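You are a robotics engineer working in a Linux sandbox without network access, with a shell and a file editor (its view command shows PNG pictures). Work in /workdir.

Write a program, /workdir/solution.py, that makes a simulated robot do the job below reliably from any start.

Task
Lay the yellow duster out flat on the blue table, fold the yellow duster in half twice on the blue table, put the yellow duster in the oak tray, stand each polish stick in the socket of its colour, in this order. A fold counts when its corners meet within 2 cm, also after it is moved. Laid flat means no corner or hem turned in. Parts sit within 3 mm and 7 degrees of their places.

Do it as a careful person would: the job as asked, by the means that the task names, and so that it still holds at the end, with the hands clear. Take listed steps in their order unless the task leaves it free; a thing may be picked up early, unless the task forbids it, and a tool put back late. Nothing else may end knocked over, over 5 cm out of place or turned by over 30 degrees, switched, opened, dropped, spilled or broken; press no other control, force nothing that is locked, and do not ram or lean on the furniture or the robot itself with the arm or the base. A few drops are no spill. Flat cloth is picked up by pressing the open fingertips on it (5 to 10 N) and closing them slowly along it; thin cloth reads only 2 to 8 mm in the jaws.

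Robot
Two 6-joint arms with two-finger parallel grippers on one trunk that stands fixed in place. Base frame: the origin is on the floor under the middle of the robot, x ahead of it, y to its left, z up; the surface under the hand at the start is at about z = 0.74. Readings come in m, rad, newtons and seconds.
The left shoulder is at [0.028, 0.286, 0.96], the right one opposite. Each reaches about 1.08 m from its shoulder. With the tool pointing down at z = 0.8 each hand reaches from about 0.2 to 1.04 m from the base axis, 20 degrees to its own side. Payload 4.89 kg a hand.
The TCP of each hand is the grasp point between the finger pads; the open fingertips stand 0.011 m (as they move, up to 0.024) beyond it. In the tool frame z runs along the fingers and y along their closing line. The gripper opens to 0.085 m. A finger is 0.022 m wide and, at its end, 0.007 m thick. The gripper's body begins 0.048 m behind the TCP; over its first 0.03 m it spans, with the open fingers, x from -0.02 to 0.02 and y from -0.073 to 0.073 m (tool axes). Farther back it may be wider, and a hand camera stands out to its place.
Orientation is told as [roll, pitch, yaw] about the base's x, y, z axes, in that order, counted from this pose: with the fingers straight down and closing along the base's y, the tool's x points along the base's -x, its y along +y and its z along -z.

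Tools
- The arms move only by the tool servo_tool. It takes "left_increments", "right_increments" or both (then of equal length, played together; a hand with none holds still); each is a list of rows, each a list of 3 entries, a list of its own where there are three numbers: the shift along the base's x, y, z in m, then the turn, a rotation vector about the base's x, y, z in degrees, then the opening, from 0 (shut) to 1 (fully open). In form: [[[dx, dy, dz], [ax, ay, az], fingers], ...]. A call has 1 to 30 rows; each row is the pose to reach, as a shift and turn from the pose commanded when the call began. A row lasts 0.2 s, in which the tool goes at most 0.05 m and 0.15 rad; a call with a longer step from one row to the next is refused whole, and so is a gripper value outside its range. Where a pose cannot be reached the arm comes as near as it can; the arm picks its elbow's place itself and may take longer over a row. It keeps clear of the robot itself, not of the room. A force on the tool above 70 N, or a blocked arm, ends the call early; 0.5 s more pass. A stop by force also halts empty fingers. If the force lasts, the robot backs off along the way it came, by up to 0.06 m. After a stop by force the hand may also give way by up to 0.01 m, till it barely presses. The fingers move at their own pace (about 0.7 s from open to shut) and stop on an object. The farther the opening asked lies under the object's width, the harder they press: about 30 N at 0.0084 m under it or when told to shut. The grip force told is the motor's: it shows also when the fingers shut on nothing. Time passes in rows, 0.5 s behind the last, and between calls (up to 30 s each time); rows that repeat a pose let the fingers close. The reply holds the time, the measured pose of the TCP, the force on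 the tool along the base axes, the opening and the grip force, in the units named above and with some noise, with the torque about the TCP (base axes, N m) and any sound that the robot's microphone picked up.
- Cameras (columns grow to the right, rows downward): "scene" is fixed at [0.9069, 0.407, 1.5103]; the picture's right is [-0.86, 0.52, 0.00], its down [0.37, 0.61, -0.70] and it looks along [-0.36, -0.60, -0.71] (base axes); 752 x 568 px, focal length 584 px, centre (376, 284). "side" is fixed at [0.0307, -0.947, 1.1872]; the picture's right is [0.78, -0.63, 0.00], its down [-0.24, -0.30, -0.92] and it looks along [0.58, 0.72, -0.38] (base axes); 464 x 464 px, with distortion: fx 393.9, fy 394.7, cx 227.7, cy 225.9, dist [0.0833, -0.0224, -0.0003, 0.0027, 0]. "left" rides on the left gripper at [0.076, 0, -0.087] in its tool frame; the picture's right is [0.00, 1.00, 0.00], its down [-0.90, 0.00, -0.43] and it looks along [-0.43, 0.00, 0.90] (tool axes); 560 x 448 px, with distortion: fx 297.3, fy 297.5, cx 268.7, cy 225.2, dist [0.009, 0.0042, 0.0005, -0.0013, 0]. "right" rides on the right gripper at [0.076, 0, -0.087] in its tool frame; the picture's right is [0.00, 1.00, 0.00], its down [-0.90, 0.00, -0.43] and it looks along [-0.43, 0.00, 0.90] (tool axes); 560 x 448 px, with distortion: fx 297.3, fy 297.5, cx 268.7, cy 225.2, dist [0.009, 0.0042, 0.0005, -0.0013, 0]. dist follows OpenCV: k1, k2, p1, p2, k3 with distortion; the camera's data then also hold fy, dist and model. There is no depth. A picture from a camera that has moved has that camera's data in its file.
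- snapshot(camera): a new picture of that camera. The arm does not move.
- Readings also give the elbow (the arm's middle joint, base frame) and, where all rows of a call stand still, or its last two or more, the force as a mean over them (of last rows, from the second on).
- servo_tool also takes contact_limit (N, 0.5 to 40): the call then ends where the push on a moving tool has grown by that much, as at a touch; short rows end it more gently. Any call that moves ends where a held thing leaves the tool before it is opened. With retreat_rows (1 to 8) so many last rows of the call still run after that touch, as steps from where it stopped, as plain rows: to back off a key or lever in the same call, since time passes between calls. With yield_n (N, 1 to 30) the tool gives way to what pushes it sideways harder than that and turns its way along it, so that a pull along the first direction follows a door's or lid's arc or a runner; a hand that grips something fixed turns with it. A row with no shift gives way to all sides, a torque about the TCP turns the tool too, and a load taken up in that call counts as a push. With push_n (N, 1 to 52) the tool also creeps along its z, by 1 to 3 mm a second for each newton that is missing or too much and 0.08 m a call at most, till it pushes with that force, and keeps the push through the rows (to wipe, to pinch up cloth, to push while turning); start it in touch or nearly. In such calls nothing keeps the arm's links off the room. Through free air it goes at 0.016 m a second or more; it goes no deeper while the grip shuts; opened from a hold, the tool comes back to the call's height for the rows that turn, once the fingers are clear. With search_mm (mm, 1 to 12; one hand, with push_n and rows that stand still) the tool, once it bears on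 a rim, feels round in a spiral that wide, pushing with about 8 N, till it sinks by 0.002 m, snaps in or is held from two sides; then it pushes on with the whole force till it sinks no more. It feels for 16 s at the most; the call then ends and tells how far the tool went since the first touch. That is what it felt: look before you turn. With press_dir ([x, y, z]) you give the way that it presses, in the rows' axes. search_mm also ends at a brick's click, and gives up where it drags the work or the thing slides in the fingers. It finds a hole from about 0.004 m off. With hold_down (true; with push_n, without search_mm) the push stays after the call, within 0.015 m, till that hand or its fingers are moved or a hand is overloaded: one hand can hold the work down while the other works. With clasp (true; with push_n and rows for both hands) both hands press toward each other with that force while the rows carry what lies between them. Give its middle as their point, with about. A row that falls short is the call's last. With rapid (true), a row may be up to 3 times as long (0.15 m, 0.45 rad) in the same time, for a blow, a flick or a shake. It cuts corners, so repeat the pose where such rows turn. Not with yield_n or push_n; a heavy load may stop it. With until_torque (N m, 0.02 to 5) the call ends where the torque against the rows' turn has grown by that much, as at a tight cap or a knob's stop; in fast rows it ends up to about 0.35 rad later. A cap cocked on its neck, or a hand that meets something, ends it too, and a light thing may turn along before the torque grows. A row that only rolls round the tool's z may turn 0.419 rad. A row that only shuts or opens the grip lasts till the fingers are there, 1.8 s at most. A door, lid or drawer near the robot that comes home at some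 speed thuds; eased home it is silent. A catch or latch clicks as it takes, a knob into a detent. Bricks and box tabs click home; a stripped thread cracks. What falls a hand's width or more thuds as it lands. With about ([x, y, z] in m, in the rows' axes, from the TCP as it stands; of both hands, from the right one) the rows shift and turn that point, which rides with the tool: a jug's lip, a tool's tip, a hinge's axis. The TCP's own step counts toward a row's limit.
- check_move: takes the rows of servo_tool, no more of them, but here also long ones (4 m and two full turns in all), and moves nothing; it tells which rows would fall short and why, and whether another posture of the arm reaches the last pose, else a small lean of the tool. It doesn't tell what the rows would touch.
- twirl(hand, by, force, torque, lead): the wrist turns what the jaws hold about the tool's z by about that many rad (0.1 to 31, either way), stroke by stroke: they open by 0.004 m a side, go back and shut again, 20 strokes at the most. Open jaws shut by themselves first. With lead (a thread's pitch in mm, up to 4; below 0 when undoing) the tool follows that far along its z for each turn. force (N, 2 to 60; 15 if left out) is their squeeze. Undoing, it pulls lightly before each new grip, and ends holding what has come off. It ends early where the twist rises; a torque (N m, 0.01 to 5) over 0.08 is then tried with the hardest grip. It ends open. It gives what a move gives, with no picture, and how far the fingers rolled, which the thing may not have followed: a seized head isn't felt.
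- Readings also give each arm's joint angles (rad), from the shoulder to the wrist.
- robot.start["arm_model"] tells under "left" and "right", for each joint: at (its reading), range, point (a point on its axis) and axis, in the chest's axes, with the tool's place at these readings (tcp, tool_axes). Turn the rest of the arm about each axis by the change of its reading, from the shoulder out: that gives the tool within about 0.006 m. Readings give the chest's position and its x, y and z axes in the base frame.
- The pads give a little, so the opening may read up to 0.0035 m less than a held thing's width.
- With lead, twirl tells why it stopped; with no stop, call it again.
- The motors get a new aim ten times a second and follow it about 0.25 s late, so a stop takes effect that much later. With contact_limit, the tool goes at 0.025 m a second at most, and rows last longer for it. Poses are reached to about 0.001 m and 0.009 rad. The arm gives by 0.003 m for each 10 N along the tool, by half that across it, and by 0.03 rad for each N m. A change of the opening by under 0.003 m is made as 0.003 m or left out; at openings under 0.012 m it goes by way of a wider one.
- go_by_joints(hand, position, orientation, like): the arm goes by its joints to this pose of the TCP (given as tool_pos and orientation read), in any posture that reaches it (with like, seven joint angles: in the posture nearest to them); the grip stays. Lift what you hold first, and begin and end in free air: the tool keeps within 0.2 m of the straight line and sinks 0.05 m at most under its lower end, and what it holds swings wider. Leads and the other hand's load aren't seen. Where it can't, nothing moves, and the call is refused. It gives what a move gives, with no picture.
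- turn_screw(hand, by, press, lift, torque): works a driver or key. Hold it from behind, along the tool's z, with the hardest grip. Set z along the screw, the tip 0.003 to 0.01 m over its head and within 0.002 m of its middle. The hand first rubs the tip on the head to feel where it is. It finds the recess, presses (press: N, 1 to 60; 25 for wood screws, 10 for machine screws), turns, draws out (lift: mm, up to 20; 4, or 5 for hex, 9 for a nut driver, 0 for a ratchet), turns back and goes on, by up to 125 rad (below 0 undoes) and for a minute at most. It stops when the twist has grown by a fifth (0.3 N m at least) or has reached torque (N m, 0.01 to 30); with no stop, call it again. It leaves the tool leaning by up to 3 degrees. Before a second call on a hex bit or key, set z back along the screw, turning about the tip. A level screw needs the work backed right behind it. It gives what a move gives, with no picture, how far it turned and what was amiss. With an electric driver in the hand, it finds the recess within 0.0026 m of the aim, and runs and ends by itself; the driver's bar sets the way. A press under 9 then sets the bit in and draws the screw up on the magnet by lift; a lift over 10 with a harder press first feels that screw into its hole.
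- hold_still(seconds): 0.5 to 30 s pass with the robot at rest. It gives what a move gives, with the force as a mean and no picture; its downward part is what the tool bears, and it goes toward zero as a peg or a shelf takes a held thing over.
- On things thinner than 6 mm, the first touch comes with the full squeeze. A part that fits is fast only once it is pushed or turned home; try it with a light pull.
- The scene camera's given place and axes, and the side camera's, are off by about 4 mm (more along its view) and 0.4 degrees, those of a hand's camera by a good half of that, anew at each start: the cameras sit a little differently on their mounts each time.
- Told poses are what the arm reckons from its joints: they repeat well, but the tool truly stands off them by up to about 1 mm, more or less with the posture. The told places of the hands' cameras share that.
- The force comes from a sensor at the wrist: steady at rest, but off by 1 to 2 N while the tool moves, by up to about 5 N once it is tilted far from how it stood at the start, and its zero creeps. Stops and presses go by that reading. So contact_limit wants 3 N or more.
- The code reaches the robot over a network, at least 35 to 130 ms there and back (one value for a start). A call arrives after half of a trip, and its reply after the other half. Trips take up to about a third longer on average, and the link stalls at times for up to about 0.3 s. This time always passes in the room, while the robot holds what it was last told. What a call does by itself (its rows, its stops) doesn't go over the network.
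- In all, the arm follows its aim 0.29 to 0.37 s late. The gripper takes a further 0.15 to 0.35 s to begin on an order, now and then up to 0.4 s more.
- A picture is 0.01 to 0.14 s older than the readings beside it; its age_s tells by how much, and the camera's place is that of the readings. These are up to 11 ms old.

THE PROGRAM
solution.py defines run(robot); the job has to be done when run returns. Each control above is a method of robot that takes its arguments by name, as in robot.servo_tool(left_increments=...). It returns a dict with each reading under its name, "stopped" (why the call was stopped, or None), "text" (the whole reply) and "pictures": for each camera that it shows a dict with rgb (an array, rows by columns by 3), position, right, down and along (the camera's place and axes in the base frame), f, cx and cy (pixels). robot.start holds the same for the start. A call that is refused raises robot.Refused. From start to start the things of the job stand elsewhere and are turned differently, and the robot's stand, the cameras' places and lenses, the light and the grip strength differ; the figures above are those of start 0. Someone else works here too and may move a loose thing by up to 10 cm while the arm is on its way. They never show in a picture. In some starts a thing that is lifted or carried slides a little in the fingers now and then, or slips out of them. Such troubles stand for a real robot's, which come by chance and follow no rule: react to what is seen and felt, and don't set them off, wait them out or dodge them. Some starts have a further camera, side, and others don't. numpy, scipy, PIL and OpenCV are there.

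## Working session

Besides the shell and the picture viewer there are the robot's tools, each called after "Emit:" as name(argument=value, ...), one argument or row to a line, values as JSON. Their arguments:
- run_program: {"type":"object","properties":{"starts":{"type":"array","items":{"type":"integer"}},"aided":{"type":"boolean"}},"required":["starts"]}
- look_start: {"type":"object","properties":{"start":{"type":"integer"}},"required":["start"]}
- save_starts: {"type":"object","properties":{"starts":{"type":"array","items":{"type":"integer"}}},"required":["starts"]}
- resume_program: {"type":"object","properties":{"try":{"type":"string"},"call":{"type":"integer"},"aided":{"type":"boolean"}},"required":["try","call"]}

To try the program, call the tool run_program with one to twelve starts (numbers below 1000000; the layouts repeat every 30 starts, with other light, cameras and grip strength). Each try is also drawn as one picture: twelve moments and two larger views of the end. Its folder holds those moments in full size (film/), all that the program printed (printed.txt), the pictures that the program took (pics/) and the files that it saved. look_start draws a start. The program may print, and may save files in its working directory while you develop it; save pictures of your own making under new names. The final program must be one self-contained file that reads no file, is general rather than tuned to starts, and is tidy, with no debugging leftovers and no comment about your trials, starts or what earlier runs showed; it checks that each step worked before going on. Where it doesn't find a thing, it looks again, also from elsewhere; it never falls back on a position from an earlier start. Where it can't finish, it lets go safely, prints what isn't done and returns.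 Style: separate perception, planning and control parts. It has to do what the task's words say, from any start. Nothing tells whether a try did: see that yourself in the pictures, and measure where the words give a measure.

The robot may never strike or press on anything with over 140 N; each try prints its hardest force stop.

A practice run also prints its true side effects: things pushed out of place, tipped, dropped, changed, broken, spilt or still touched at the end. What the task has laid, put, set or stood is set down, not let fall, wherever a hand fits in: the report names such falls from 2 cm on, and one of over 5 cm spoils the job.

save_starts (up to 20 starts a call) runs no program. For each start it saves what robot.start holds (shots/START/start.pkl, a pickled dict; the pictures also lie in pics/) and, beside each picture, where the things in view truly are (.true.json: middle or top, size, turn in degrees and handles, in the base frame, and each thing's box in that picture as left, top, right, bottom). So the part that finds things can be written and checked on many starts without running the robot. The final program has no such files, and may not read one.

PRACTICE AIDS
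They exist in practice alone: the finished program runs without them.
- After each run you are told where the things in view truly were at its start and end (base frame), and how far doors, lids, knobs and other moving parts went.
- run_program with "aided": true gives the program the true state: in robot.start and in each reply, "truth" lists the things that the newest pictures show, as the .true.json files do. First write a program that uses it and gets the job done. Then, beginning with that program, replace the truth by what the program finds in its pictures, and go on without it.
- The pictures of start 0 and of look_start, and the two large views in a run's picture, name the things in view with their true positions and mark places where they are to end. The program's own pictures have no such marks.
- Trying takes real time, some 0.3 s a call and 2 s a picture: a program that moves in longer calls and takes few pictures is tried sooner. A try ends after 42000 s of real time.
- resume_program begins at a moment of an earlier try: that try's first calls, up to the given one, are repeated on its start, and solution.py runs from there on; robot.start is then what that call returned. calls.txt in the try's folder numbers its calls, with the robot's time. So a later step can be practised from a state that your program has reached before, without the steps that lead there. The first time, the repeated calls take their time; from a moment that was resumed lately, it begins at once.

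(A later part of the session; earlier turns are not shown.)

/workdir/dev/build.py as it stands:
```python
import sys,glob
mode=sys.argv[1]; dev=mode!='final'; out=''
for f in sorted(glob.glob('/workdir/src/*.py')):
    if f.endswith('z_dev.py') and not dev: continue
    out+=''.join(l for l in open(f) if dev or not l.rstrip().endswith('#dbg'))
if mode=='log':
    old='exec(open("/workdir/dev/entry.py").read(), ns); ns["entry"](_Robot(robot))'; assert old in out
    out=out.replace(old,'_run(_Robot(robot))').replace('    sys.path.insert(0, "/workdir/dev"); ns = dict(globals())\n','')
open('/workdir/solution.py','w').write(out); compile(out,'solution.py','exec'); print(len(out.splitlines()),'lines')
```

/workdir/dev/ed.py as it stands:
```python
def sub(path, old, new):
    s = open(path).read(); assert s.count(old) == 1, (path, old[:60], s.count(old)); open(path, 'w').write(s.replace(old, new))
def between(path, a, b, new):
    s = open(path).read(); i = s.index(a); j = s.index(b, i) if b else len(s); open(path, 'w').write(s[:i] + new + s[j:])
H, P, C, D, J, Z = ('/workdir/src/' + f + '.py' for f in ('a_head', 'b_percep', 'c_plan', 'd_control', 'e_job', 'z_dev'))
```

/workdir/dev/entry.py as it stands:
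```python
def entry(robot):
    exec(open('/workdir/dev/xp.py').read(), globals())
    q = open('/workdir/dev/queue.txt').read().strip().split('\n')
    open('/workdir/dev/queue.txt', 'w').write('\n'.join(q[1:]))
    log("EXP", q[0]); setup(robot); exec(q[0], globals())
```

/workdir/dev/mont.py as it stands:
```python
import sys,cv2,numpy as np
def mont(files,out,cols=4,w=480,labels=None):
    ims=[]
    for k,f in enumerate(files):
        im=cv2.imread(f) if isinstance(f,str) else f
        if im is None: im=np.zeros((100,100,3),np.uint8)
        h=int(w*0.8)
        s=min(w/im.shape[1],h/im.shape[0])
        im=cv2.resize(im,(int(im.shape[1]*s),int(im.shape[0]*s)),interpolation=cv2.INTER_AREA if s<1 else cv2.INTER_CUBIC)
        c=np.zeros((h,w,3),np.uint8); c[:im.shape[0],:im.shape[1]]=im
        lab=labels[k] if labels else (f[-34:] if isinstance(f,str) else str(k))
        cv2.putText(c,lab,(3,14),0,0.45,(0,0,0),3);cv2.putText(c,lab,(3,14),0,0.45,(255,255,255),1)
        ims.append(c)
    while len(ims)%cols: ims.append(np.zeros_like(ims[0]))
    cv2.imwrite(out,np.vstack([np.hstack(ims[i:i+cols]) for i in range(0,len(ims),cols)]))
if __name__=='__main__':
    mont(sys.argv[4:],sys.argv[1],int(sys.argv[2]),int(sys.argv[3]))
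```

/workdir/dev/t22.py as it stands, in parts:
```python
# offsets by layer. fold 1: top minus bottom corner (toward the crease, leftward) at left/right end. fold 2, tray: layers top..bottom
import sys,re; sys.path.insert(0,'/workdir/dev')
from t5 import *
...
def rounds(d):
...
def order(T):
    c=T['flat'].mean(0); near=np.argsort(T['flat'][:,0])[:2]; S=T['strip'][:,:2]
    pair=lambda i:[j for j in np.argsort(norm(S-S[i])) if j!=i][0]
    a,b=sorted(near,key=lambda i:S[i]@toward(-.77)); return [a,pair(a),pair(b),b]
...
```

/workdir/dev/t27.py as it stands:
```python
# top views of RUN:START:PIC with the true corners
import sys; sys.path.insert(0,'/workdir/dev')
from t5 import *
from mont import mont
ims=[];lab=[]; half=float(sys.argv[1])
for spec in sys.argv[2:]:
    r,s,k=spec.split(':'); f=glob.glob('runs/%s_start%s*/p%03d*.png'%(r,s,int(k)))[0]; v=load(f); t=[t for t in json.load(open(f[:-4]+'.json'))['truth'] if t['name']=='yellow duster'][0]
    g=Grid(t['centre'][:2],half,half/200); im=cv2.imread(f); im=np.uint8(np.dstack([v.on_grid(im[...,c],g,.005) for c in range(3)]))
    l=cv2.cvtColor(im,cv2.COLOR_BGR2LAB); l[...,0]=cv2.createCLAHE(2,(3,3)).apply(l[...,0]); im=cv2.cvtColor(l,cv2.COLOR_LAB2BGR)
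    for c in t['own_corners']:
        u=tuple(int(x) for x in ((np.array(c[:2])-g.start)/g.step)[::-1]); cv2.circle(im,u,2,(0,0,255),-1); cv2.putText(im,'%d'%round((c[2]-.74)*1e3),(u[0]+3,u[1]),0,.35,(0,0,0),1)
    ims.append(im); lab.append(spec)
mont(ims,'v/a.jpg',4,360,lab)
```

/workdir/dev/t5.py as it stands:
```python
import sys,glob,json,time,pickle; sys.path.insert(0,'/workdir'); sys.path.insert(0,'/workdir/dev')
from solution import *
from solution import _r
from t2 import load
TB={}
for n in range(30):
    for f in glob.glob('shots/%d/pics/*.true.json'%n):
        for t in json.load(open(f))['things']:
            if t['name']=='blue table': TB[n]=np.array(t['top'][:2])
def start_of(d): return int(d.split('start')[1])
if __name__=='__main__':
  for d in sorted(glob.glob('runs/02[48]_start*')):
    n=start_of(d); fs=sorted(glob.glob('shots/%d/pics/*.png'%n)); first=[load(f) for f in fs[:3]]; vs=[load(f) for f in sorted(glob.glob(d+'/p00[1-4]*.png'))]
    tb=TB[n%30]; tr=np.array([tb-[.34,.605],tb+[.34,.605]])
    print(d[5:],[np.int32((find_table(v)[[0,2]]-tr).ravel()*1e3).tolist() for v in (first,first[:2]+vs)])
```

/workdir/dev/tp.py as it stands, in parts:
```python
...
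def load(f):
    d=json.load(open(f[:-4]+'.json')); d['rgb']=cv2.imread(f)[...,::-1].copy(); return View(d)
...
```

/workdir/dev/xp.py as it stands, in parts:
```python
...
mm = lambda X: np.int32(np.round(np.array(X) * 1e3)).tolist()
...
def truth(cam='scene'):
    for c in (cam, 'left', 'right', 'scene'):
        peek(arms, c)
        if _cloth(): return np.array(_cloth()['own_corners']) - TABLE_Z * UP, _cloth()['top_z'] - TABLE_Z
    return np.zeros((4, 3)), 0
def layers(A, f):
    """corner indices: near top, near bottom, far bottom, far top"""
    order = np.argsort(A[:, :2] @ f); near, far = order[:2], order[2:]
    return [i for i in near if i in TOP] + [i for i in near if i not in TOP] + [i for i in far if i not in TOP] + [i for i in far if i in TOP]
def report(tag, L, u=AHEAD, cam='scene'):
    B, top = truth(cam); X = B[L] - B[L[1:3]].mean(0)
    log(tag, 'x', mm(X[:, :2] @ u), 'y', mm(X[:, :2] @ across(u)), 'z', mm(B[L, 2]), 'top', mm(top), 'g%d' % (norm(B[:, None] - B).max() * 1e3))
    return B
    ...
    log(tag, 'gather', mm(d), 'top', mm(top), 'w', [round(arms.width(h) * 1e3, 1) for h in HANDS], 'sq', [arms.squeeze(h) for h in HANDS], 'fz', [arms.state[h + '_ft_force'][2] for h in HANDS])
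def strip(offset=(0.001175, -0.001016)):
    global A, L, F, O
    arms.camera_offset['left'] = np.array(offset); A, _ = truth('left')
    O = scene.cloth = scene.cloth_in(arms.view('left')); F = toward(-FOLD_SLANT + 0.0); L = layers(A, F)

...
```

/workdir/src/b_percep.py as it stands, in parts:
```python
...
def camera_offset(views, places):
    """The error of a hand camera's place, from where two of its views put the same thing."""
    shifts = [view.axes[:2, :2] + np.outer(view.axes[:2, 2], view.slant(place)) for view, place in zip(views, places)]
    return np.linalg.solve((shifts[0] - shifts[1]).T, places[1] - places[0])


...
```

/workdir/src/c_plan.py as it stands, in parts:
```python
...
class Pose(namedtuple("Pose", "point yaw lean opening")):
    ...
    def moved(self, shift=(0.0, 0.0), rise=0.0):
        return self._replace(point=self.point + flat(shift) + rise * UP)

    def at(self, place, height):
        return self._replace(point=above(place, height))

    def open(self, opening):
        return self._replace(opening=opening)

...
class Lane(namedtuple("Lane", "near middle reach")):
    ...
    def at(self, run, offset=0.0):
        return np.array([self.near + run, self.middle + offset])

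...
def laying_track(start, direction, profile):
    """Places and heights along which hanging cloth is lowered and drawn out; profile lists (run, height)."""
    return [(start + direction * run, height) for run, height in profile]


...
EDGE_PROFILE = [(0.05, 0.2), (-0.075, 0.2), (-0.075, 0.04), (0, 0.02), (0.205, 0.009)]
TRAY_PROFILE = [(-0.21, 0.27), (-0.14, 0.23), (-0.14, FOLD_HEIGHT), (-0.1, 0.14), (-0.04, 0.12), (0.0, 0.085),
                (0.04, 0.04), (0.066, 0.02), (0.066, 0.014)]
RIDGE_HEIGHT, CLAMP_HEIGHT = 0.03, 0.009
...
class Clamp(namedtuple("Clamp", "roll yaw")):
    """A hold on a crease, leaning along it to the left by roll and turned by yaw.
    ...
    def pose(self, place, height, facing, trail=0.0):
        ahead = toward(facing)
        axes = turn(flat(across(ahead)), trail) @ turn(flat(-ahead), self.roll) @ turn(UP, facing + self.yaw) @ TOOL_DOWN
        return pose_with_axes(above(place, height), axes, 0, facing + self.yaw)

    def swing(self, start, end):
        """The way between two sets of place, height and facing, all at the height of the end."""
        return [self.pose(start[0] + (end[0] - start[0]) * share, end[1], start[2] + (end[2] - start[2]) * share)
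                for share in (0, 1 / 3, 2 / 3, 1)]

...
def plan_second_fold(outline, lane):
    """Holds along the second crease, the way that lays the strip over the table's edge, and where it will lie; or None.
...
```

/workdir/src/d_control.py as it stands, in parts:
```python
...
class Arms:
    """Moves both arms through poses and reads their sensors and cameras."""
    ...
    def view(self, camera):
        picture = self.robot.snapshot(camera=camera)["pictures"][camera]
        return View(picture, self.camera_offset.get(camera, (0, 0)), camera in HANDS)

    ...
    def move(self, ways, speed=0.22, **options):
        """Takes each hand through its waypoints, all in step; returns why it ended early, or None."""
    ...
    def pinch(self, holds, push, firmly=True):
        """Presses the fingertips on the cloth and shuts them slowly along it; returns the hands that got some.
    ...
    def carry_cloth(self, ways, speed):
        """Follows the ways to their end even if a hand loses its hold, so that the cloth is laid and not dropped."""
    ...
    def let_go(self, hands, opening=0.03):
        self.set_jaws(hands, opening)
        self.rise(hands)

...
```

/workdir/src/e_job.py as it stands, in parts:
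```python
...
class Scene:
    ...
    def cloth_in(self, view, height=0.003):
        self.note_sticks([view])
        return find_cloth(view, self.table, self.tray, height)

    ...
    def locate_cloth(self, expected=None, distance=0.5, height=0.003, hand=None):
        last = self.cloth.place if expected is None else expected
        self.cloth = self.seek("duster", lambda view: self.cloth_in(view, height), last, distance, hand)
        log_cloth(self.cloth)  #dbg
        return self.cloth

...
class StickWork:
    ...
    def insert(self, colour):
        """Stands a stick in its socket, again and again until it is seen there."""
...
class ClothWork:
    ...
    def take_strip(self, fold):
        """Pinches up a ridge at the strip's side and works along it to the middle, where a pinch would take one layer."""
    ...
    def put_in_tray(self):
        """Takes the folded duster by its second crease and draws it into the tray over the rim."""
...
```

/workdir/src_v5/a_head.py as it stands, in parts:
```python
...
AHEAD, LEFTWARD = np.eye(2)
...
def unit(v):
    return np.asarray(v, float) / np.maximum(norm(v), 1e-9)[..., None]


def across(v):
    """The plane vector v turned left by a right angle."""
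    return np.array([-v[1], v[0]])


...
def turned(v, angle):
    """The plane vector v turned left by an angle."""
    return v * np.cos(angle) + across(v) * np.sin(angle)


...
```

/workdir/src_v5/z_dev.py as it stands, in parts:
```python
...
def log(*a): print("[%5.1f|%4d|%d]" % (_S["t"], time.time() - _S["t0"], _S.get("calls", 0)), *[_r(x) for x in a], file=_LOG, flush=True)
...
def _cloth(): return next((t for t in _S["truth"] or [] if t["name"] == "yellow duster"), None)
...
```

View /workdir/v/a.jpg

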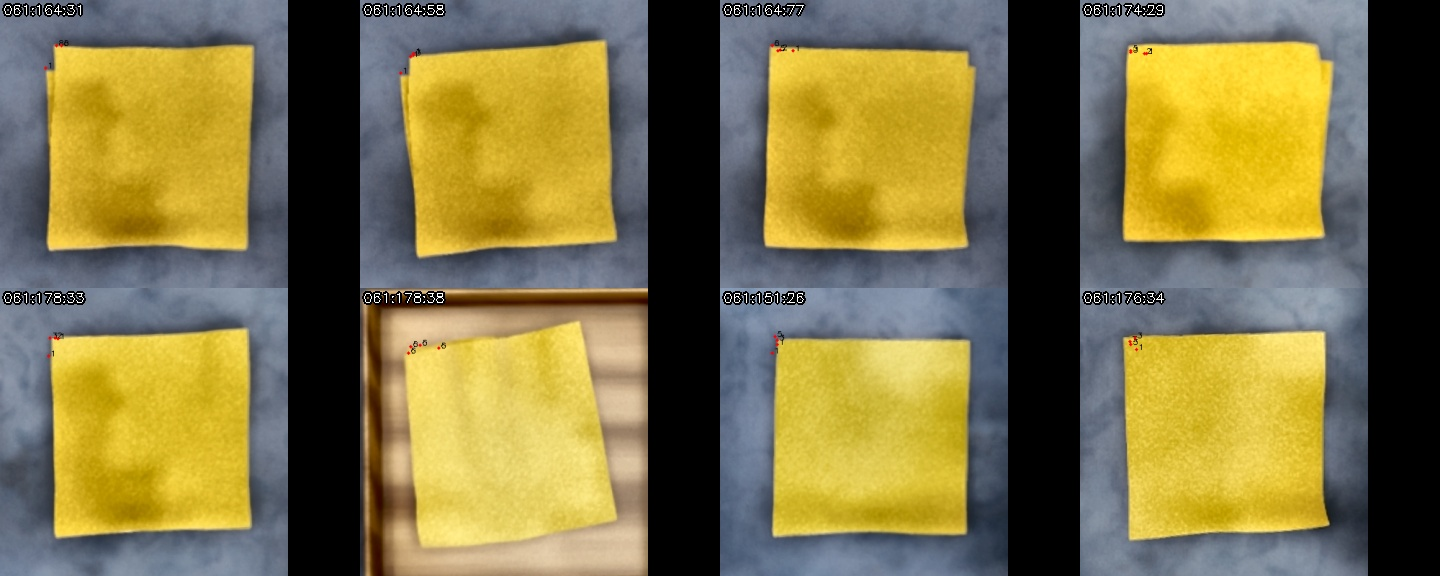

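```bash
cd /workdir && cat > dev/t28.py <<'EOF'
# resume points at the strip, with the top layer's corners and the camera offset
import sys; sys.path.insert(0,'/workdir/dev')
from t22 import *
info=json.load(open('dev/resume.json')) if os.path.exists('dev/resume.json') else {}
for d in sorted(glob.glob('runs/%s_start*'%sys.argv[1])):
    off={}
    for k,(P,T,sec) in enumerate(rounds(d)):
        for h,v in re.findall(r'camera offset (\w+) (\[.*\])',sec): off[h]=(np.array(off.get(h,0))+np.array(eval(v))/1e3).tolist(); eye=h
        if 'strip' not in T: continue
        L=order(T); call=int(re.search(r'\|(\d+)\] CLOTH pic%d '%P['strip'],sec)[1]); s=d.split('start')[1]
        info['%s.%d'%(s,k)]=dict(top=[int(L[0]),int(L[3])],eye=eye,off=dict(off)); print(s,k,call,'flat',re.search(r'\|(\d+)\] CLOTH pic%d '%P['flat'],sec)[1],end=' | ')
json.dump(info,open('dev/resume.json','w'))
EOF
python3 dev/t28.py 061; python3 - <<'EOF'
import sys; sys.path.insert(0,'/workdir/dev')
from ed import *
between('/workdir/dev/xp.py', 'def strip(', None, '''def strip(k=0):
    global A, L, F, O, TOP, EYE
    i = json.load(open('/workdir/dev/resume.json'))['%s.%d' % (os.getcwd().split('start')[1].split('_')[0], k)]; TOP, EYE = set(i['top']), i['eye']
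    for h, v in i['off'].items(): arms.camera_offset[h] = np.array(v)
    A, _ = truth(EYE); O = scene.cloth = scene.cloth_in(arms.view(EYE)); F = -LEFTWARD; L = layers(A, F)
def fold2(trail=0.0, end_trail=0.0, inset=None, tray=True, profile=None, speed=.09, stages=False, shift=0.0):
    fold = plan_second_fold(O, cw.lane); hand = fold.hand
    if inset: fold = fold._replace(clamps=[fold.clamps[0].at(fold.pinch.point + unit(fold.clamps[0].point - fold.pinch.point) * (d - .021), CLAMP_HEIGHT) for d in inset])
    fold = fold._replace(pinch=fold.pinch.moved(-F * shift), clamps=[c.moved(-F * shift) for c in fold.clamps])
    cw.take_strip(fold); c = Clamp(0, np.pi / 2); track = laying_track(cw.lane.at(0, -.1), AHEAD, profile or EDGE_PROFILE)
    if stages: B, top = truth(); log('zipped', mm((B - A)[L][:, :2] @ F * np.array([1, 1, -1, -1])), 'y', mm((B - A)[L][:, :2] @ across(F)), 'top', mm(top))
    way = c.swing((arms.pose(hand).point[:2], 0, fold.pinch.yaw - np.pi / 2), (*track[0], 0)) + [c.pose(*s, 0, trail * (s[1] < .1)) for s in track[1:]] + [c.pose(*track[-1], 0, end_trail)]
    if stages:
        arms.carry_cloth({hand: way[:5]}, speed); report('hang', L); arms.carry_cloth({hand: way[5:7]}, speed); report('edge', L); way = way[7:]
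    arms.carry_cloth({hand: way}, speed)
    if stages: report('laid', L)
    arms.let_go([hand]); scene.locate_cloth(fold.place, .33, .006, EYE); report('=free', L, cam=EYE)
    if tray: stow()
def stow():
    import builtins
    cw.put_in_tray.__globals__['is_folded'] = lambda o, n: True
    cw.put_in_tray(); B, _ = truth('right'); report('=tray', L, turned(unit(np.array(_cloth()['centre'][:2]) - B.mean(0)[:2]), -np.pi / 4), 'right')
''')
EOF
python3 dev/build.py dev; cat dev/last.sh; printf '%s\n' "strip(); fold2(stages=True)" "strip(); fold2(trail=.6, stages=True)" > dev/queue.txt; grep -n "" runs/061_start164/calls.txt | sed -n '150,160p'
```

```text
151 0 143 flat 129 | 152 0 372 flat 330 | 157 0 148 flat 135 | 159 0 150 flat 136 | 160 0 146 flat 130 | 164 0 168 flat 155 | 164 1 387 flat 373 | 164 2 538 flat 525 | 166 0 172 flat 157 | 170 0 143 flat 129 | 174 0 150 flat 137 | 174 1 246 flat 232 | 176 0 192 flat 178 | 178 0 176 flat 162 | 179 0 238 flat 224 | 1992 lines
#!/bin/bash
for d in $(ls -d runs/* | tail -n $1); do echo "# ${d:5:3}"; grep -v "\] \[0\.\|END\|CLOTH\|true open" $d/log.txt | sed 's/^\[[^]]*\] //; s/, / /g' | cut -c1-170; done; date +%T
150:150 355.1 s snapshot
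151:151 360.3 s servo_tool
152:152 361.6 s servo_tool
153:153 361.7 s snapshot
154:154 363.1 s servo_tool
155:155 363.2 s snapshot
156:156 367.2 s servo_tool
157:157 369.3 s servo_tool
158:158 375.9 s servo_tool
159:159 379.0 s servo_tool
160:160 384.3 s servo_tool
```

Emit:
resume_program(
  try="061_start164",
  call=168,
  aided=true,
)

```text
start 164: the program ran to its end; ended at 491 s after 50 calls; force stops 0; side effects: none; picture: runs/062_start164/film.png
truly, at the start (base frame, m): yellow duster middle [0.584, -0.005, 0.76], its own corners [[0.58, 0.073, 0.741], [0.693, -0.043, 0.741], [0.545, -0.015, 0.772], [0.527, 0.061, 0.741]], 35% lying open; blue table top [0.798, -0.205, 0.74], turned -90.0 degrees; duster tray top [0.604, -0.529, 0.745], turned -85.0 degrees; red polish stick middle [0.811, 0.217, 0.77], turned 144.0 degrees; white polish stick middle [0.797, -0.04, 0.77], turned -9.0 degrees; green polish stick middle [0.811, 0.009, 0.77], turned -97.0 degrees; blue polish stick middle [0.885, -0.091, 0.77], turned -40.0 degrees; oak tray middle [0.604, -0.529, 0.754], turned -85.0 degrees; polish stick stand middle [0.788, -0.495, 0.754], turned -90.0 degrees
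truly, at the end (base frame, m): yellow duster middle [0.601, -0.536, 0.751], its own corners [[0.518, -0.485, 0.746], [0.524, -0.473, 0.749], [0.535, -0.465, 0.752], [0.536, -0.465, 0.75]], 27% lying open; blue table top [0.798, -0.205, 0.74], turned -90.0 degrees; duster tray top [0.604, -0.529, 0.745], turned -85.0 degrees; red polish stick middle [0.57, 0.299, 0.77], turned 144.0 degrees; white polish stick middle [0.909, -0.34, 0.77], turned -9.0 degrees; green polish stick middle [0.809, 0.299, 0.77], turned -98.0 degrees; blue polish stick middle [0.668, -0.34, 0.77], turned -40.0 degrees; oak tray middle [0.604, -0.529, 0.754], turned -85.0 degrees; polish stick stand middle [0.788, -0.495, 0.754], turned -90.0 degrees
```

Emit:
resume_program(
  try="061_start164",
  call=168,
  aided=true,
)

```text
start 164: the program ran to its end; ended at 484 s after 49 calls; force stops 0; side effects: none; picture: runs/063_start164/film.png
truly, at the start (base frame, m): yellow duster middle [0.584, -0.005, 0.76], its own corners [[0.58, 0.073, 0.741], [0.693, -0.043, 0.741], [0.545, -0.015, 0.772], [0.527, 0.061, 0.741]], 35% lying open; blue table top [0.798, -0.205, 0.74], turned -90.0 degrees; duster tray top [0.604, -0.529, 0.745], turned -85.0 degrees; red polish stick middle [0.811, 0.217, 0.77], turned 144.0 degrees; white polish stick middle [0.797, -0.04, 0.77], turned -9.0 degrees; green polish stick middle [0.811, 0.009, 0.77], turned -97.0 degrees; blue polish stick middle [0.885, -0.091, 0.77], turned -40.0 degrees; oak tray middle [0.604, -0.529, 0.754], turned -85.0 degrees; polish stick stand middle [0.788, -0.495, 0.754], turned -90.0 degrees
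truly, at the end (base frame, m): yellow duster middle [0.598, -0.534, 0.75], its own corners [[0.512, -0.486, 0.746], [0.521, -0.474, 0.751], [0.527, -0.47, 0.752], [0.526, -0.47, 0.75]], 27% lying open; blue table top [0.798, -0.205, 0.74], turned -90.0 degrees; duster tray top [0.604, -0.529, 0.745], turned -85.0 degrees; red polish stick middle [0.57, 0.299, 0.77], turned 144.0 degrees; white polish stick middle [0.909, -0.34, 0.77], turned -9.0 degrees; green polish stick middle [0.809, 0.299, 0.77], turned -98.0 degrees; blue polish stick middle [0.668, -0.34, 0.77], turned -40.0 degrees; oak tray middle [0.604, -0.529, 0.754], turned -85.0 degrees; polish stick stand middle [0.788, -0.495, 0.754], turned -90.0 degrees
```

```bash
cd /workdir && dev/last.sh 2
```

```text
# 062
EXP strip(); fold2(stages=True)
pinch [['right' 5.9 4.7]]
again right 3.6 42.4
clamp 4.0 42.4
clamp 3.6 43.0
zipped [11 11 11 12] y [17 17 10 10] top 27
hang x [-21 -10 10 15] y [-12 2 -2 -9] z [65 56 60 68] top 213 g36
edge x [1 -2 2 2] y [-3 2 -2 -12] z [-105 -110 -108 -93] top 34 g22
laid x [0 0 0 18] y [-4 1 -1 -13] z [8 6 5 1] top 34 g23
=free x [-1 0 0 17] y [-4 1 -1 -13] z [8 6 5 1] top 22 g22
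scoop plan ['right' [-0.0 1.571] [-0.0 -0.406]]
under [-0.2 -0.3 1.5]
scoop 3.6 42.5
tray seen None
laid 3.6 42.2
=tray x [7 0 0 19] y [-12 0 0 -19] z [9 12 10 6] top 35 g27
# 063
EXP strip(); fold2(trail=.6 stages=True)
pinch [['right' 3.6 42.4]]
clamp 3.6 42.9
clamp 3.6 43.2
zipped [11 11 11 13] y [18 18 10 10] top 26
hang x [-26 -7 7 12] y [-10 1 -1 -10] z [66 58 60 69] top 214 g38
edge x [-3 -5 5 12] y [-13 1 -1 -1] z [-107 -120 -118 -114] top 31 g19
laid x [2 -1 0 8] y [-6 2 -2 -6] z [6 7 6 1] top 31 g12
=free x [3 0 1 8] y [-5 2 -2 -5] z [6 7 6 1] top 16 g12
scoop plan ['right' [-0.1 1.571] [-0.0 -0.411]]
under [0.2 0.2 1.7]
scoop 3.3 42.6
tray seen None
laid 3.6 43.4
=tray x [3 0 0 14] y [-6 0 0 -16] z [11 12 10 6] top 28 g22
00:45:35
```

```bash
cd /workdir && cat >> dev/xp.py <<'EOF'
G = Arms.move.__globals__
def tray(trail=.8, z=.024, x=.066):
    G['TRAY_TRAIL'] = trail; G['TRAY_PROFILE'] = TRAY_PROFILE[:6] + [(.04, .045), (x, z)]
EOF
printf '%s\n' "strip(); tray(); fold2(trail=.6)" "strip(); tray(); fold2(trail=.6, inset=(.048,.072,.095))" > dev/queue.txt; sed -i 's/END\\|CLOTH/END\\|tray seen\\|under\\|scoop plan\\|CLOTH/' dev/last.sh
```

```text
(no output)
```

Emit:
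resume_program(
  try="061_start164",
  call=168,
  aided=true,
)

```text
start 164: the program ran to its end; ended at 484 s after 44 calls; force stops 0; side effects: none; picture: runs/064_start164/film.png
truly, at the start (base frame, m): yellow duster middle [0.584, -0.005, 0.76], its own corners [[0.58, 0.073, 0.741], [0.693, -0.043, 0.741], [0.545, -0.015, 0.772], [0.527, 0.061, 0.741]], 35% lying open; blue table top [0.798, -0.205, 0.74], turned -90.0 degrees; duster tray top [0.604, -0.529, 0.745], turned -85.0 degrees; red polish stick middle [0.811, 0.217, 0.77], turned 144.0 degrees; white polish stick middle [0.797, -0.04, 0.77], turned -9.0 degrees; green polish stick middle [0.811, 0.009, 0.77], turned -97.0 degrees; blue polish stick middle [0.885, -0.091, 0.77], turned -40.0 degrees; oak tray middle [0.604, -0.529, 0.754], turned -85.0 degrees; polish stick stand middle [0.788, -0.495, 0.754], turned -90.0 degrees
truly, at the end (base frame, m): yellow duster middle [0.598, -0.531, 0.749], its own corners [[0.517, -0.478, 0.746], [0.523, -0.471, 0.752], [0.526, -0.465, 0.752], [0.522, -0.467, 0.75]], 27% lying open; blue table top [0.798, -0.205, 0.74], turned -90.0 degrees; duster tray top [0.604, -0.529, 0.745], turned -85.0 degrees; red polish stick middle [0.57, 0.299, 0.77], turned 144.0 degrees; white polish stick middle [0.909, -0.34, 0.77], turned -9.0 degrees; green polish stick middle [0.809, 0.299, 0.77], turned -98.0 degrees; blue polish stick middle [0.668, -0.34, 0.77], turned -40.0 degrees; oak tray middle [0.604, -0.529, 0.754], turned -85.0 degrees; polish stick stand middle [0.788, -0.495, 0.754], turned -90.0 degrees
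```

Emit:
resume_program(
  try="061_start164",
  call=168,
  aided=true,
)

```text
start 164: the program ran to its end; ended at 497 s after 49 calls; force stops 0; side effects: none; picture: runs/065_start164/film.png
truly, at the start (base frame, m): yellow duster middle [0.584, -0.005, 0.76], its own corners [[0.58, 0.073, 0.741], [0.693, -0.043, 0.741], [0.545, -0.015, 0.772], [0.527, 0.061, 0.741]], 35% lying open; blue table top [0.798, -0.205, 0.74], turned -90.0 degrees; duster tray top [0.604, -0.529, 0.745], turned -85.0 degrees; red polish stick middle [0.811, 0.217, 0.77], turned 144.0 degrees; white polish stick middle [0.797, -0.04, 0.77], turned -9.0 degrees; green polish stick middle [0.811, 0.009, 0.77], turned -97.0 degrees; blue polish stick middle [0.885, -0.091, 0.77], turned -40.0 degrees; oak tray middle [0.604, -0.529, 0.754], turned -85.0 degrees; polish stick stand middle [0.788, -0.495, 0.754], turned -90.0 degrees
truly, at the end (base frame, m): yellow duster middle [0.601, -0.532, 0.75], its own corners [[0.515, -0.481, 0.746], [0.527, -0.471, 0.751], [0.535, -0.462, 0.752], [0.533, -0.464, 0.75]], 27% lying open; blue table top [0.798, -0.205, 0.74], turned -90.0 degrees; duster tray top [0.604, -0.529, 0.745], turned -85.0 degrees; red polish stick middle [0.57, 0.299, 0.77], turned 144.0 degrees; white polish stick middle [0.909, -0.34, 0.77], turned -9.0 degrees; green polish stick middle [0.809, 0.299, 0.77], turned -98.0 degrees; blue polish stick middle [0.668, -0.34, 0.77], turned -40.0 degrees; oak tray middle [0.604, -0.529, 0.754], turned -85.0 degrees; polish stick stand middle [0.788, -0.495, 0.754], turned -90.0 degrees
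```

```bash
cd /workdir && dev/last.sh 2
```

```text
# 064
EXP strip(); tray(); fold2(trail=.6)
pinch [['right' 3.6 43.0]]
clamp 3.6 42.2
clamp 3.6 42.8
=free x [3 0 1 9] y [-6 1 -1 -5] z [7 7 5 1] top 17 g11
scoop 3.3 43.1
laid 2.6 42.5
=tray x [5 -1 1 11] y [-2 2 -2 -8] z [12 12 10 6] top 23 g16
# 065
EXP strip(); tray(); fold2(trail=.6 inset=(.048,.072,.095))
pinch [['right' 5.3 7.8]]
again right 3.6 42.9
clamp 4.0 43.0
clamp 3.6 43.1
clamp 3.6 43.0
=free x [2 0 0 15] y [-5 1 -1 -15] z [7 7 5 1] top 21 g22
scoop 3.6 42.2
laid 3.3 42.8
=tray x [7 -1 1 16] y [-8 1 -1 -20] z [11 12 10 6] top 35 g28
00:54:17
```

```bash
cd /workdir && grep -h "scoop plan\|STOP\|SHORT" runs/06[45]*/log.txt; printf '%s\n' "strip(); tray(1.0,.032); fold2(trail=.9, profile=EDGE_PROFILE[:-1]+[(.195,.016),(.205,.011)])" "strip(); tray(); fold2(trail=.6, inset=(.043,.064))" > dev/queue.txt
```

```text
[449.7| 131|25] scoop plan ['right', [-0.1, 1.571], [-0.0, -0.411]]
[462.4| 160|30] scoop plan ['right', [-0.1, 1.571], [-0.0, -0.424]]
```

Emit:
resume_program(
  try="061_start164",
  call=168,
  aided=true,
)

```text
start 164: the program ran to its end; ended at 485 s after 44 calls; force stops 0; side effects: none; picture: runs/066_start164/film.png
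truly, at the start (base frame, m): yellow duster middle [0.584, -0.005, 0.76], its own corners [[0.58, 0.073, 0.741], [0.693, -0.043, 0.741], [0.545, -0.015, 0.772], [0.527, 0.061, 0.741]], 35% lying open; blue table top [0.798, -0.205, 0.74], turned -90.0 degrees; duster tray top [0.604, -0.529, 0.745], turned -85.0 degrees; red polish stick middle [0.811, 0.217, 0.77], turned 144.0 degrees; white polish stick middle [0.797, -0.04, 0.77], turned -9.0 degrees; green polish stick middle [0.811, 0.009, 0.77], turned -97.0 degrees; blue polish stick middle [0.885, -0.091, 0.77], turned -40.0 degrees; oak tray middle [0.604, -0.529, 0.754], turned -85.0 degrees; polish stick stand middle [0.788, -0.495, 0.754], turned -90.0 degrees
truly, at the end (base frame, m): yellow duster middle [0.603, -0.535, 0.751], its own corners [[0.523, -0.481, 0.746], [0.529, -0.479, 0.751], [0.535, -0.467, 0.754], [0.532, -0.468, 0.751]], 27% lying open; blue table top [0.798, -0.205, 0.74], turned -90.0 degrees; duster tray top [0.604, -0.529, 0.745], turned -85.0 degrees; red polish stick middle [0.57, 0.299, 0.77], turned 144.0 degrees; white polish stick middle [0.909, -0.34, 0.77], turned -9.0 degrees; green polish stick middle [0.809, 0.299, 0.77], turned -98.0 degrees; blue polish stick middle [0.668, -0.34, 0.77], turned -40.0 degrees; oak tray middle [0.604, -0.529, 0.754], turned -85.0 degrees; polish stick stand middle [0.788, -0.495, 0.754], turned -90.0 degrees
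```

Emit:
resume_program(
  try="061_start164",
  call=168,
  aided=true,
)

```text
start 164: the program ran to its end; ended at 482 s after 44 calls; force stops 0; side effects: none; picture: runs/067_start164/film.png
truly, at the start (base frame, m): yellow duster middle [0.584, -0.005, 0.76], its own corners [[0.58, 0.073, 0.741], [0.693, -0.043, 0.741], [0.545, -0.015, 0.772], [0.527, 0.061, 0.741]], 35% lying open; blue table top [0.798, -0.205, 0.74], turned -90.0 degrees; duster tray top [0.604, -0.529, 0.745], turned -85.0 degrees; red polish stick middle [0.811, 0.217, 0.77], turned 144.0 degrees; white polish stick middle [0.797, -0.04, 0.77], turned -9.0 degrees; green polish stick middle [0.811, 0.009, 0.77], turned -97.0 degrees; blue polish stick middle [0.885, -0.091, 0.77], turned -40.0 degrees; oak tray middle [0.604, -0.529, 0.754], turned -85.0 degrees; polish stick stand middle [0.788, -0.495, 0.754], turned -90.0 degrees
truly, at the end (base frame, m): yellow duster middle [0.599, -0.532, 0.749], its own corners [[0.52, -0.474, 0.746], [0.522, -0.476, 0.752], [0.525, -0.469, 0.753], [0.523, -0.469, 0.751]], 27% lying open; blue table top [0.798, -0.205, 0.74], turned -90.0 degrees; duster tray top [0.604, -0.529, 0.745], turned -85.0 degrees; red polish stick middle [0.57, 0.299, 0.77], turned 144.0 degrees; white polish stick middle [0.909, -0.34, 0.77], turned -9.0 degrees; green polish stick middle [0.809, 0.299, 0.77], turned -98.0 degrees; blue polish stick middle [0.668, -0.34, 0.77], turned -40.0 degrees; oak tray middle [0.604, -0.529, 0.754], turned -85.0 degrees; polish stick stand middle [0.788, -0.495, 0.754], turned -90.0 degrees
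```

```bash
cd /workdir && dev/last.sh 2
```

```text
# 066
EXP strip(); tray(1.0,.032); fold2(trail=.9 profile=EDGE_PROFILE[:-1]+[(.195,.016),(.205,.011)])
pinch [['right' 3.6 43.0]]
clamp 3.6 42.2
clamp 3.6 42.8
=free x [8 -4 3 6] y [-5 4 -4 11] z [1 6 1 1] top 32 g16
scoop 3.3 43.1
laid 2.6 43.1
=tray x [11 0 0 13] y [-6 2 -2 -12] z [11 14 11 6] top 34 g20
# 067
EXP strip(); tray(); fold2(trail=.6 inset=(.043,.064))
pinch [['right' 3.6 42.4]]
clamp 4.0 42.9
clamp 3.6 42.0
=free x [7 -1 1 3] y [-7 2 -1 3] z [5 8 4 1] top 18 g12
scoop 3.3 43.1
laid 2.6 42.9
=tray x [7 0 0 4] y [-3 1 -1 -5] z [12 13 11 6] top 21 g9
01:02:08
```

```bash
cd /workdir && grep -n "\] \[0\.\|slide\|LIFT\|turn\|span\|SHORT" runs/061_start152/log.txt | sed 's/\[[ 0-9.|]*\] //' | cut -c1-130 | head -36; grep -o "CLOTH pic[0-9]* cover [0-9.]*" runs/061_start152/log.txt | head -30 | sed 's/CLOTH pic//; s/ cover /:/' | tr '\n' ' '; python3 - <<'EOF'
import sys,glob,cv2; sys.path.insert(0,'/workdir/dev')
from mont import mont
fs=sorted(glob.glob('/workdir/runs/061_start152/c*.jpg'))[4:28]
mont([cv2.imread(f) for f in fs],'/workdir/v/a.jpg',6,260,[f[-7:-4] for f in fs])
EOF
```

```text
3:[0.52, 0.435, 0.28]
7:shift blue left [[0.757, 0.726, 0.773], 0.262, [0.0, -0.0], 0.046] [0.825, 0.82] 0.046
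12:shift red left [[0.976, 0.66, 0.773], 0.262, [0.052, -0.193], 0.046] [0.665, 0.86] 0.046
17:shift green left [[0.876, 0.489, 0.773], 0.0, [0.0, -0.0], 0.046] [0.765, 0.86] 0.046
22:shift white left [[0.809, 0.349, 0.773], 0.0, [0.0, -0.0], 0.046] [0.725, -0.1] 0.046
28:LIFT {'left': [[0.707, 0.718], -0.579, 0.0]}
32:LIFT {'left': [[0.795, 0.6], -2.212, 0.0], 'right': [[0.649, 0.4], 0.929, 0.45]}
36:span 0.318 [[0.002, -2.2], [0.002, 2.9]]
39:turn 2.232 [-1.2, 0.432]
42:LIFT {'left': [[0.87, 0.468], -2.262, 0.0], 'right': [[0.714, 0.277], 0.879, 0.21]}
45:span 0.27 [[0.002, -1.6], [0.002, 2.6]]
48:slide [0.075, 0.0] ['left', 'right']
51:turn -3.132 [-1.2, 0.2]
54:LIFT {'left': [[0.843, 0.483], -1.88, 0.006], 'right': [[0.782, 0.295], 1.261, 0.546]}
56:span 0.221 [[0.002, -1.6], [0.002, 2.2]]
59:slide [0.089, 0.0] ['left', 'right']
62:turn 2.997 [-1.2, 0.2]
65:turn 0.159 [0.4, -0.041]
68:LIFT {'left': [[0.851, 0.5], -1.714, 0.0], 'right': [[0.724, 0.29], 1.035, 0.27]}
72:span 0.259 [[0.002, -0.7], [0.002, 2.1]]
75:slide [0.075, 0.0] ['left', 'right']
78:turn -3.111 [-1.2, 0.2]
81:LIFT {'left': [[0.843, 0.492], -1.61, 0.0], 'right': [[0.757, 0.299], 0.747, 0.42]}
84:span 0.222 [[0.003, -1.5], [0.003, 2.2]]
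87:slide [0.086, 0.0] ['left', 'right']
90:turn 2.978 [-1.2, 0.2]
93:turn 0.145 [-0.6, -1.055]
96:LIFT {'left': [[0.849, 0.491], -2.147, 0.0], 'right': [[0.72, 0.285], 0.995, 0.24]}
99:span 0.271 [[0.002, -1.1], [0.002, 2.3]]
102:slide [0.072, 0.0] ['left', 'right']
105:slide [-0.081, -0.0] ['left', 'right']
111:turn -3.102 [-1.2, 0.2]
114:turn 0.199 [0.4, -0.001]
117:LIFT {'left': [[0.868, 0.488], -2.162, 0.0], 'right': [[0.719, 0.269], 0.98, 0.21]}
120:span 0.272 [[0.002, -1.8], [0.002, 2.4]]
123:slide [0.074, 0.0] ['left', 'right']
10:0.21 19:0.23 20:0.40 22:0.72 23:0.68 24:0.89 25:0.80 26:0.71 27:0.91 28:0.79 29:0.79 30:0.78 31:0.89 32:0.79 33:0.69 34:0.79 35:0.77 36:0.83 37:0.77 38:0.89 39:0.83 40:0.96 41:0.94 42:0.90 43:0.87 44:0.91 45:0.87 46:1.00 47:1.00 50:1.00 
```

View /workdir/v/a.jpg

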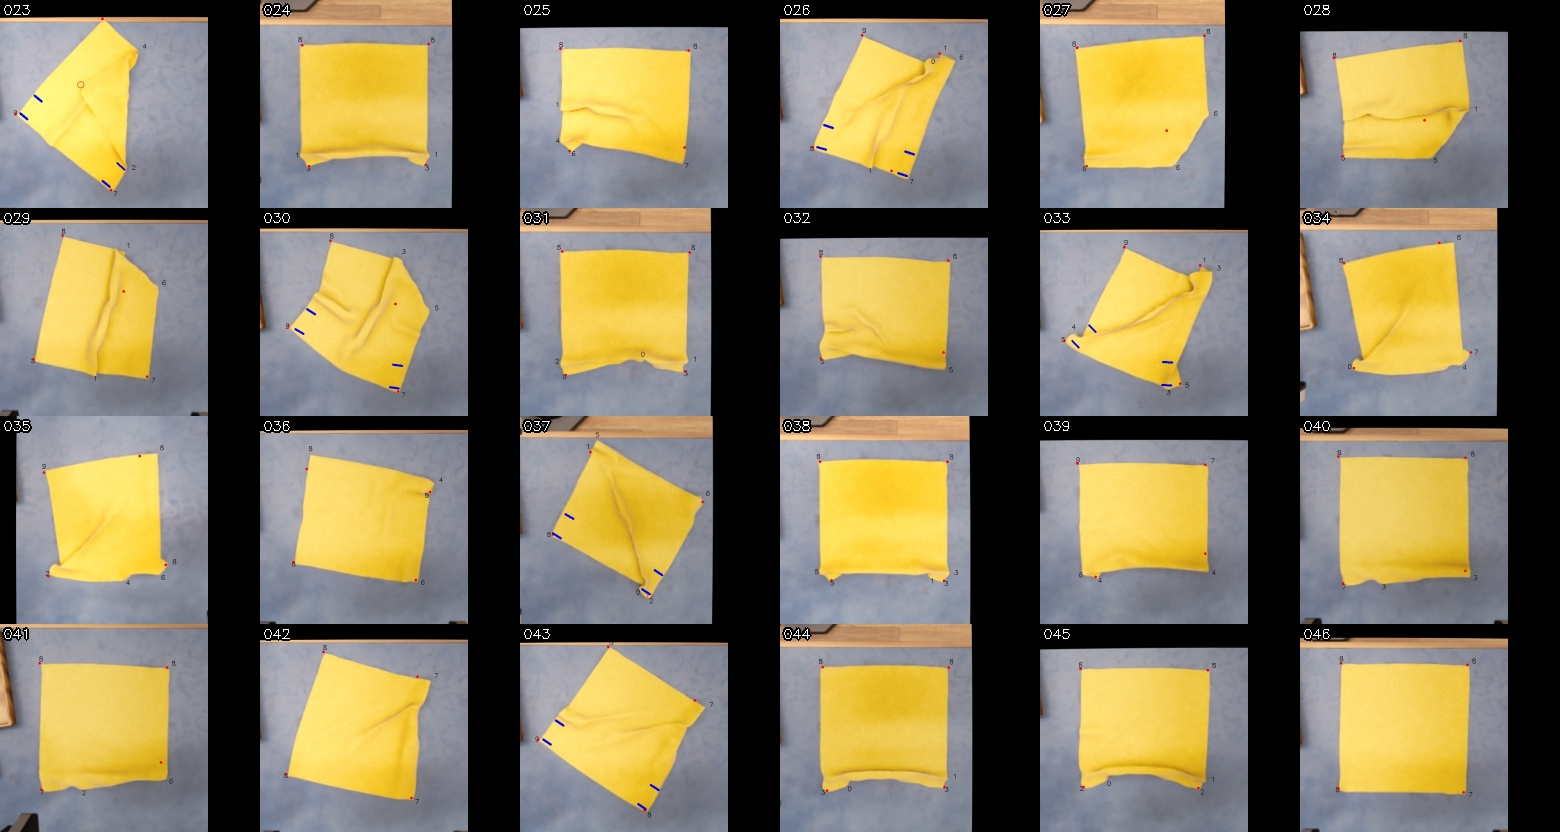

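```bash
cd /workdir && grep -h -B3 "SHORT" runs/061_start152/log.txt runs/061_start157/log.txt | cut -c1-200; python3 dev/t27.py .2 061:152:50 061:152:51 061:179:37 061:164:75
```

```text
[908.5|1335|330] LIFT {'left': [[0.699, 0.563], -1.583, 0.0], 'right': [[0.696, 0.3], 1.558, 0.3]}
[928.6|1367|334] pinch [['left', 4.0, 13.0], ['right', 2.4, 42.4]]
[930.4|1372|335] again left 2.4 41.9
[938.3|1394|337] SHORT [['left', [0.72, 0.567, 0.767], [0.779, 0.566, 0.755]], ['right', [0.717, 0.303, 0.768], [0.779, 0.304, 0.755]]]
[940.2|1401|339] SHORT [['left', [0.738, 0.566, 0.764], [0.779, 0.566, 0.755]], ['right', [0.716, 0.303, 0.768], [0.779, 0.304, 0.755]]]
[942.2|1407|341] SHORT [['left', [0.751, 0.566, 0.76], [0.779, 0.566, 0.755]], ['right', [0.716, 0.302, 0.768], [0.779, 0.304, 0.755]]]
--
[434.3| 765|205] socket green [-0.058, -0.159] 0.97 False [[0.639, -0.412, 0.753], 90]
[437.9| 768|209] stick green [[0.639, -0.414], [0.155, -0.988], 0.947] [[0.639, -0.412, 0.753], 90]
[448.4| 775|212] grasp left 0.026 31.8
[450.2| 777|213] SHORT [['left', [0.637, -0.406, 0.838], [0.596, -0.321, 0.848]]]
```

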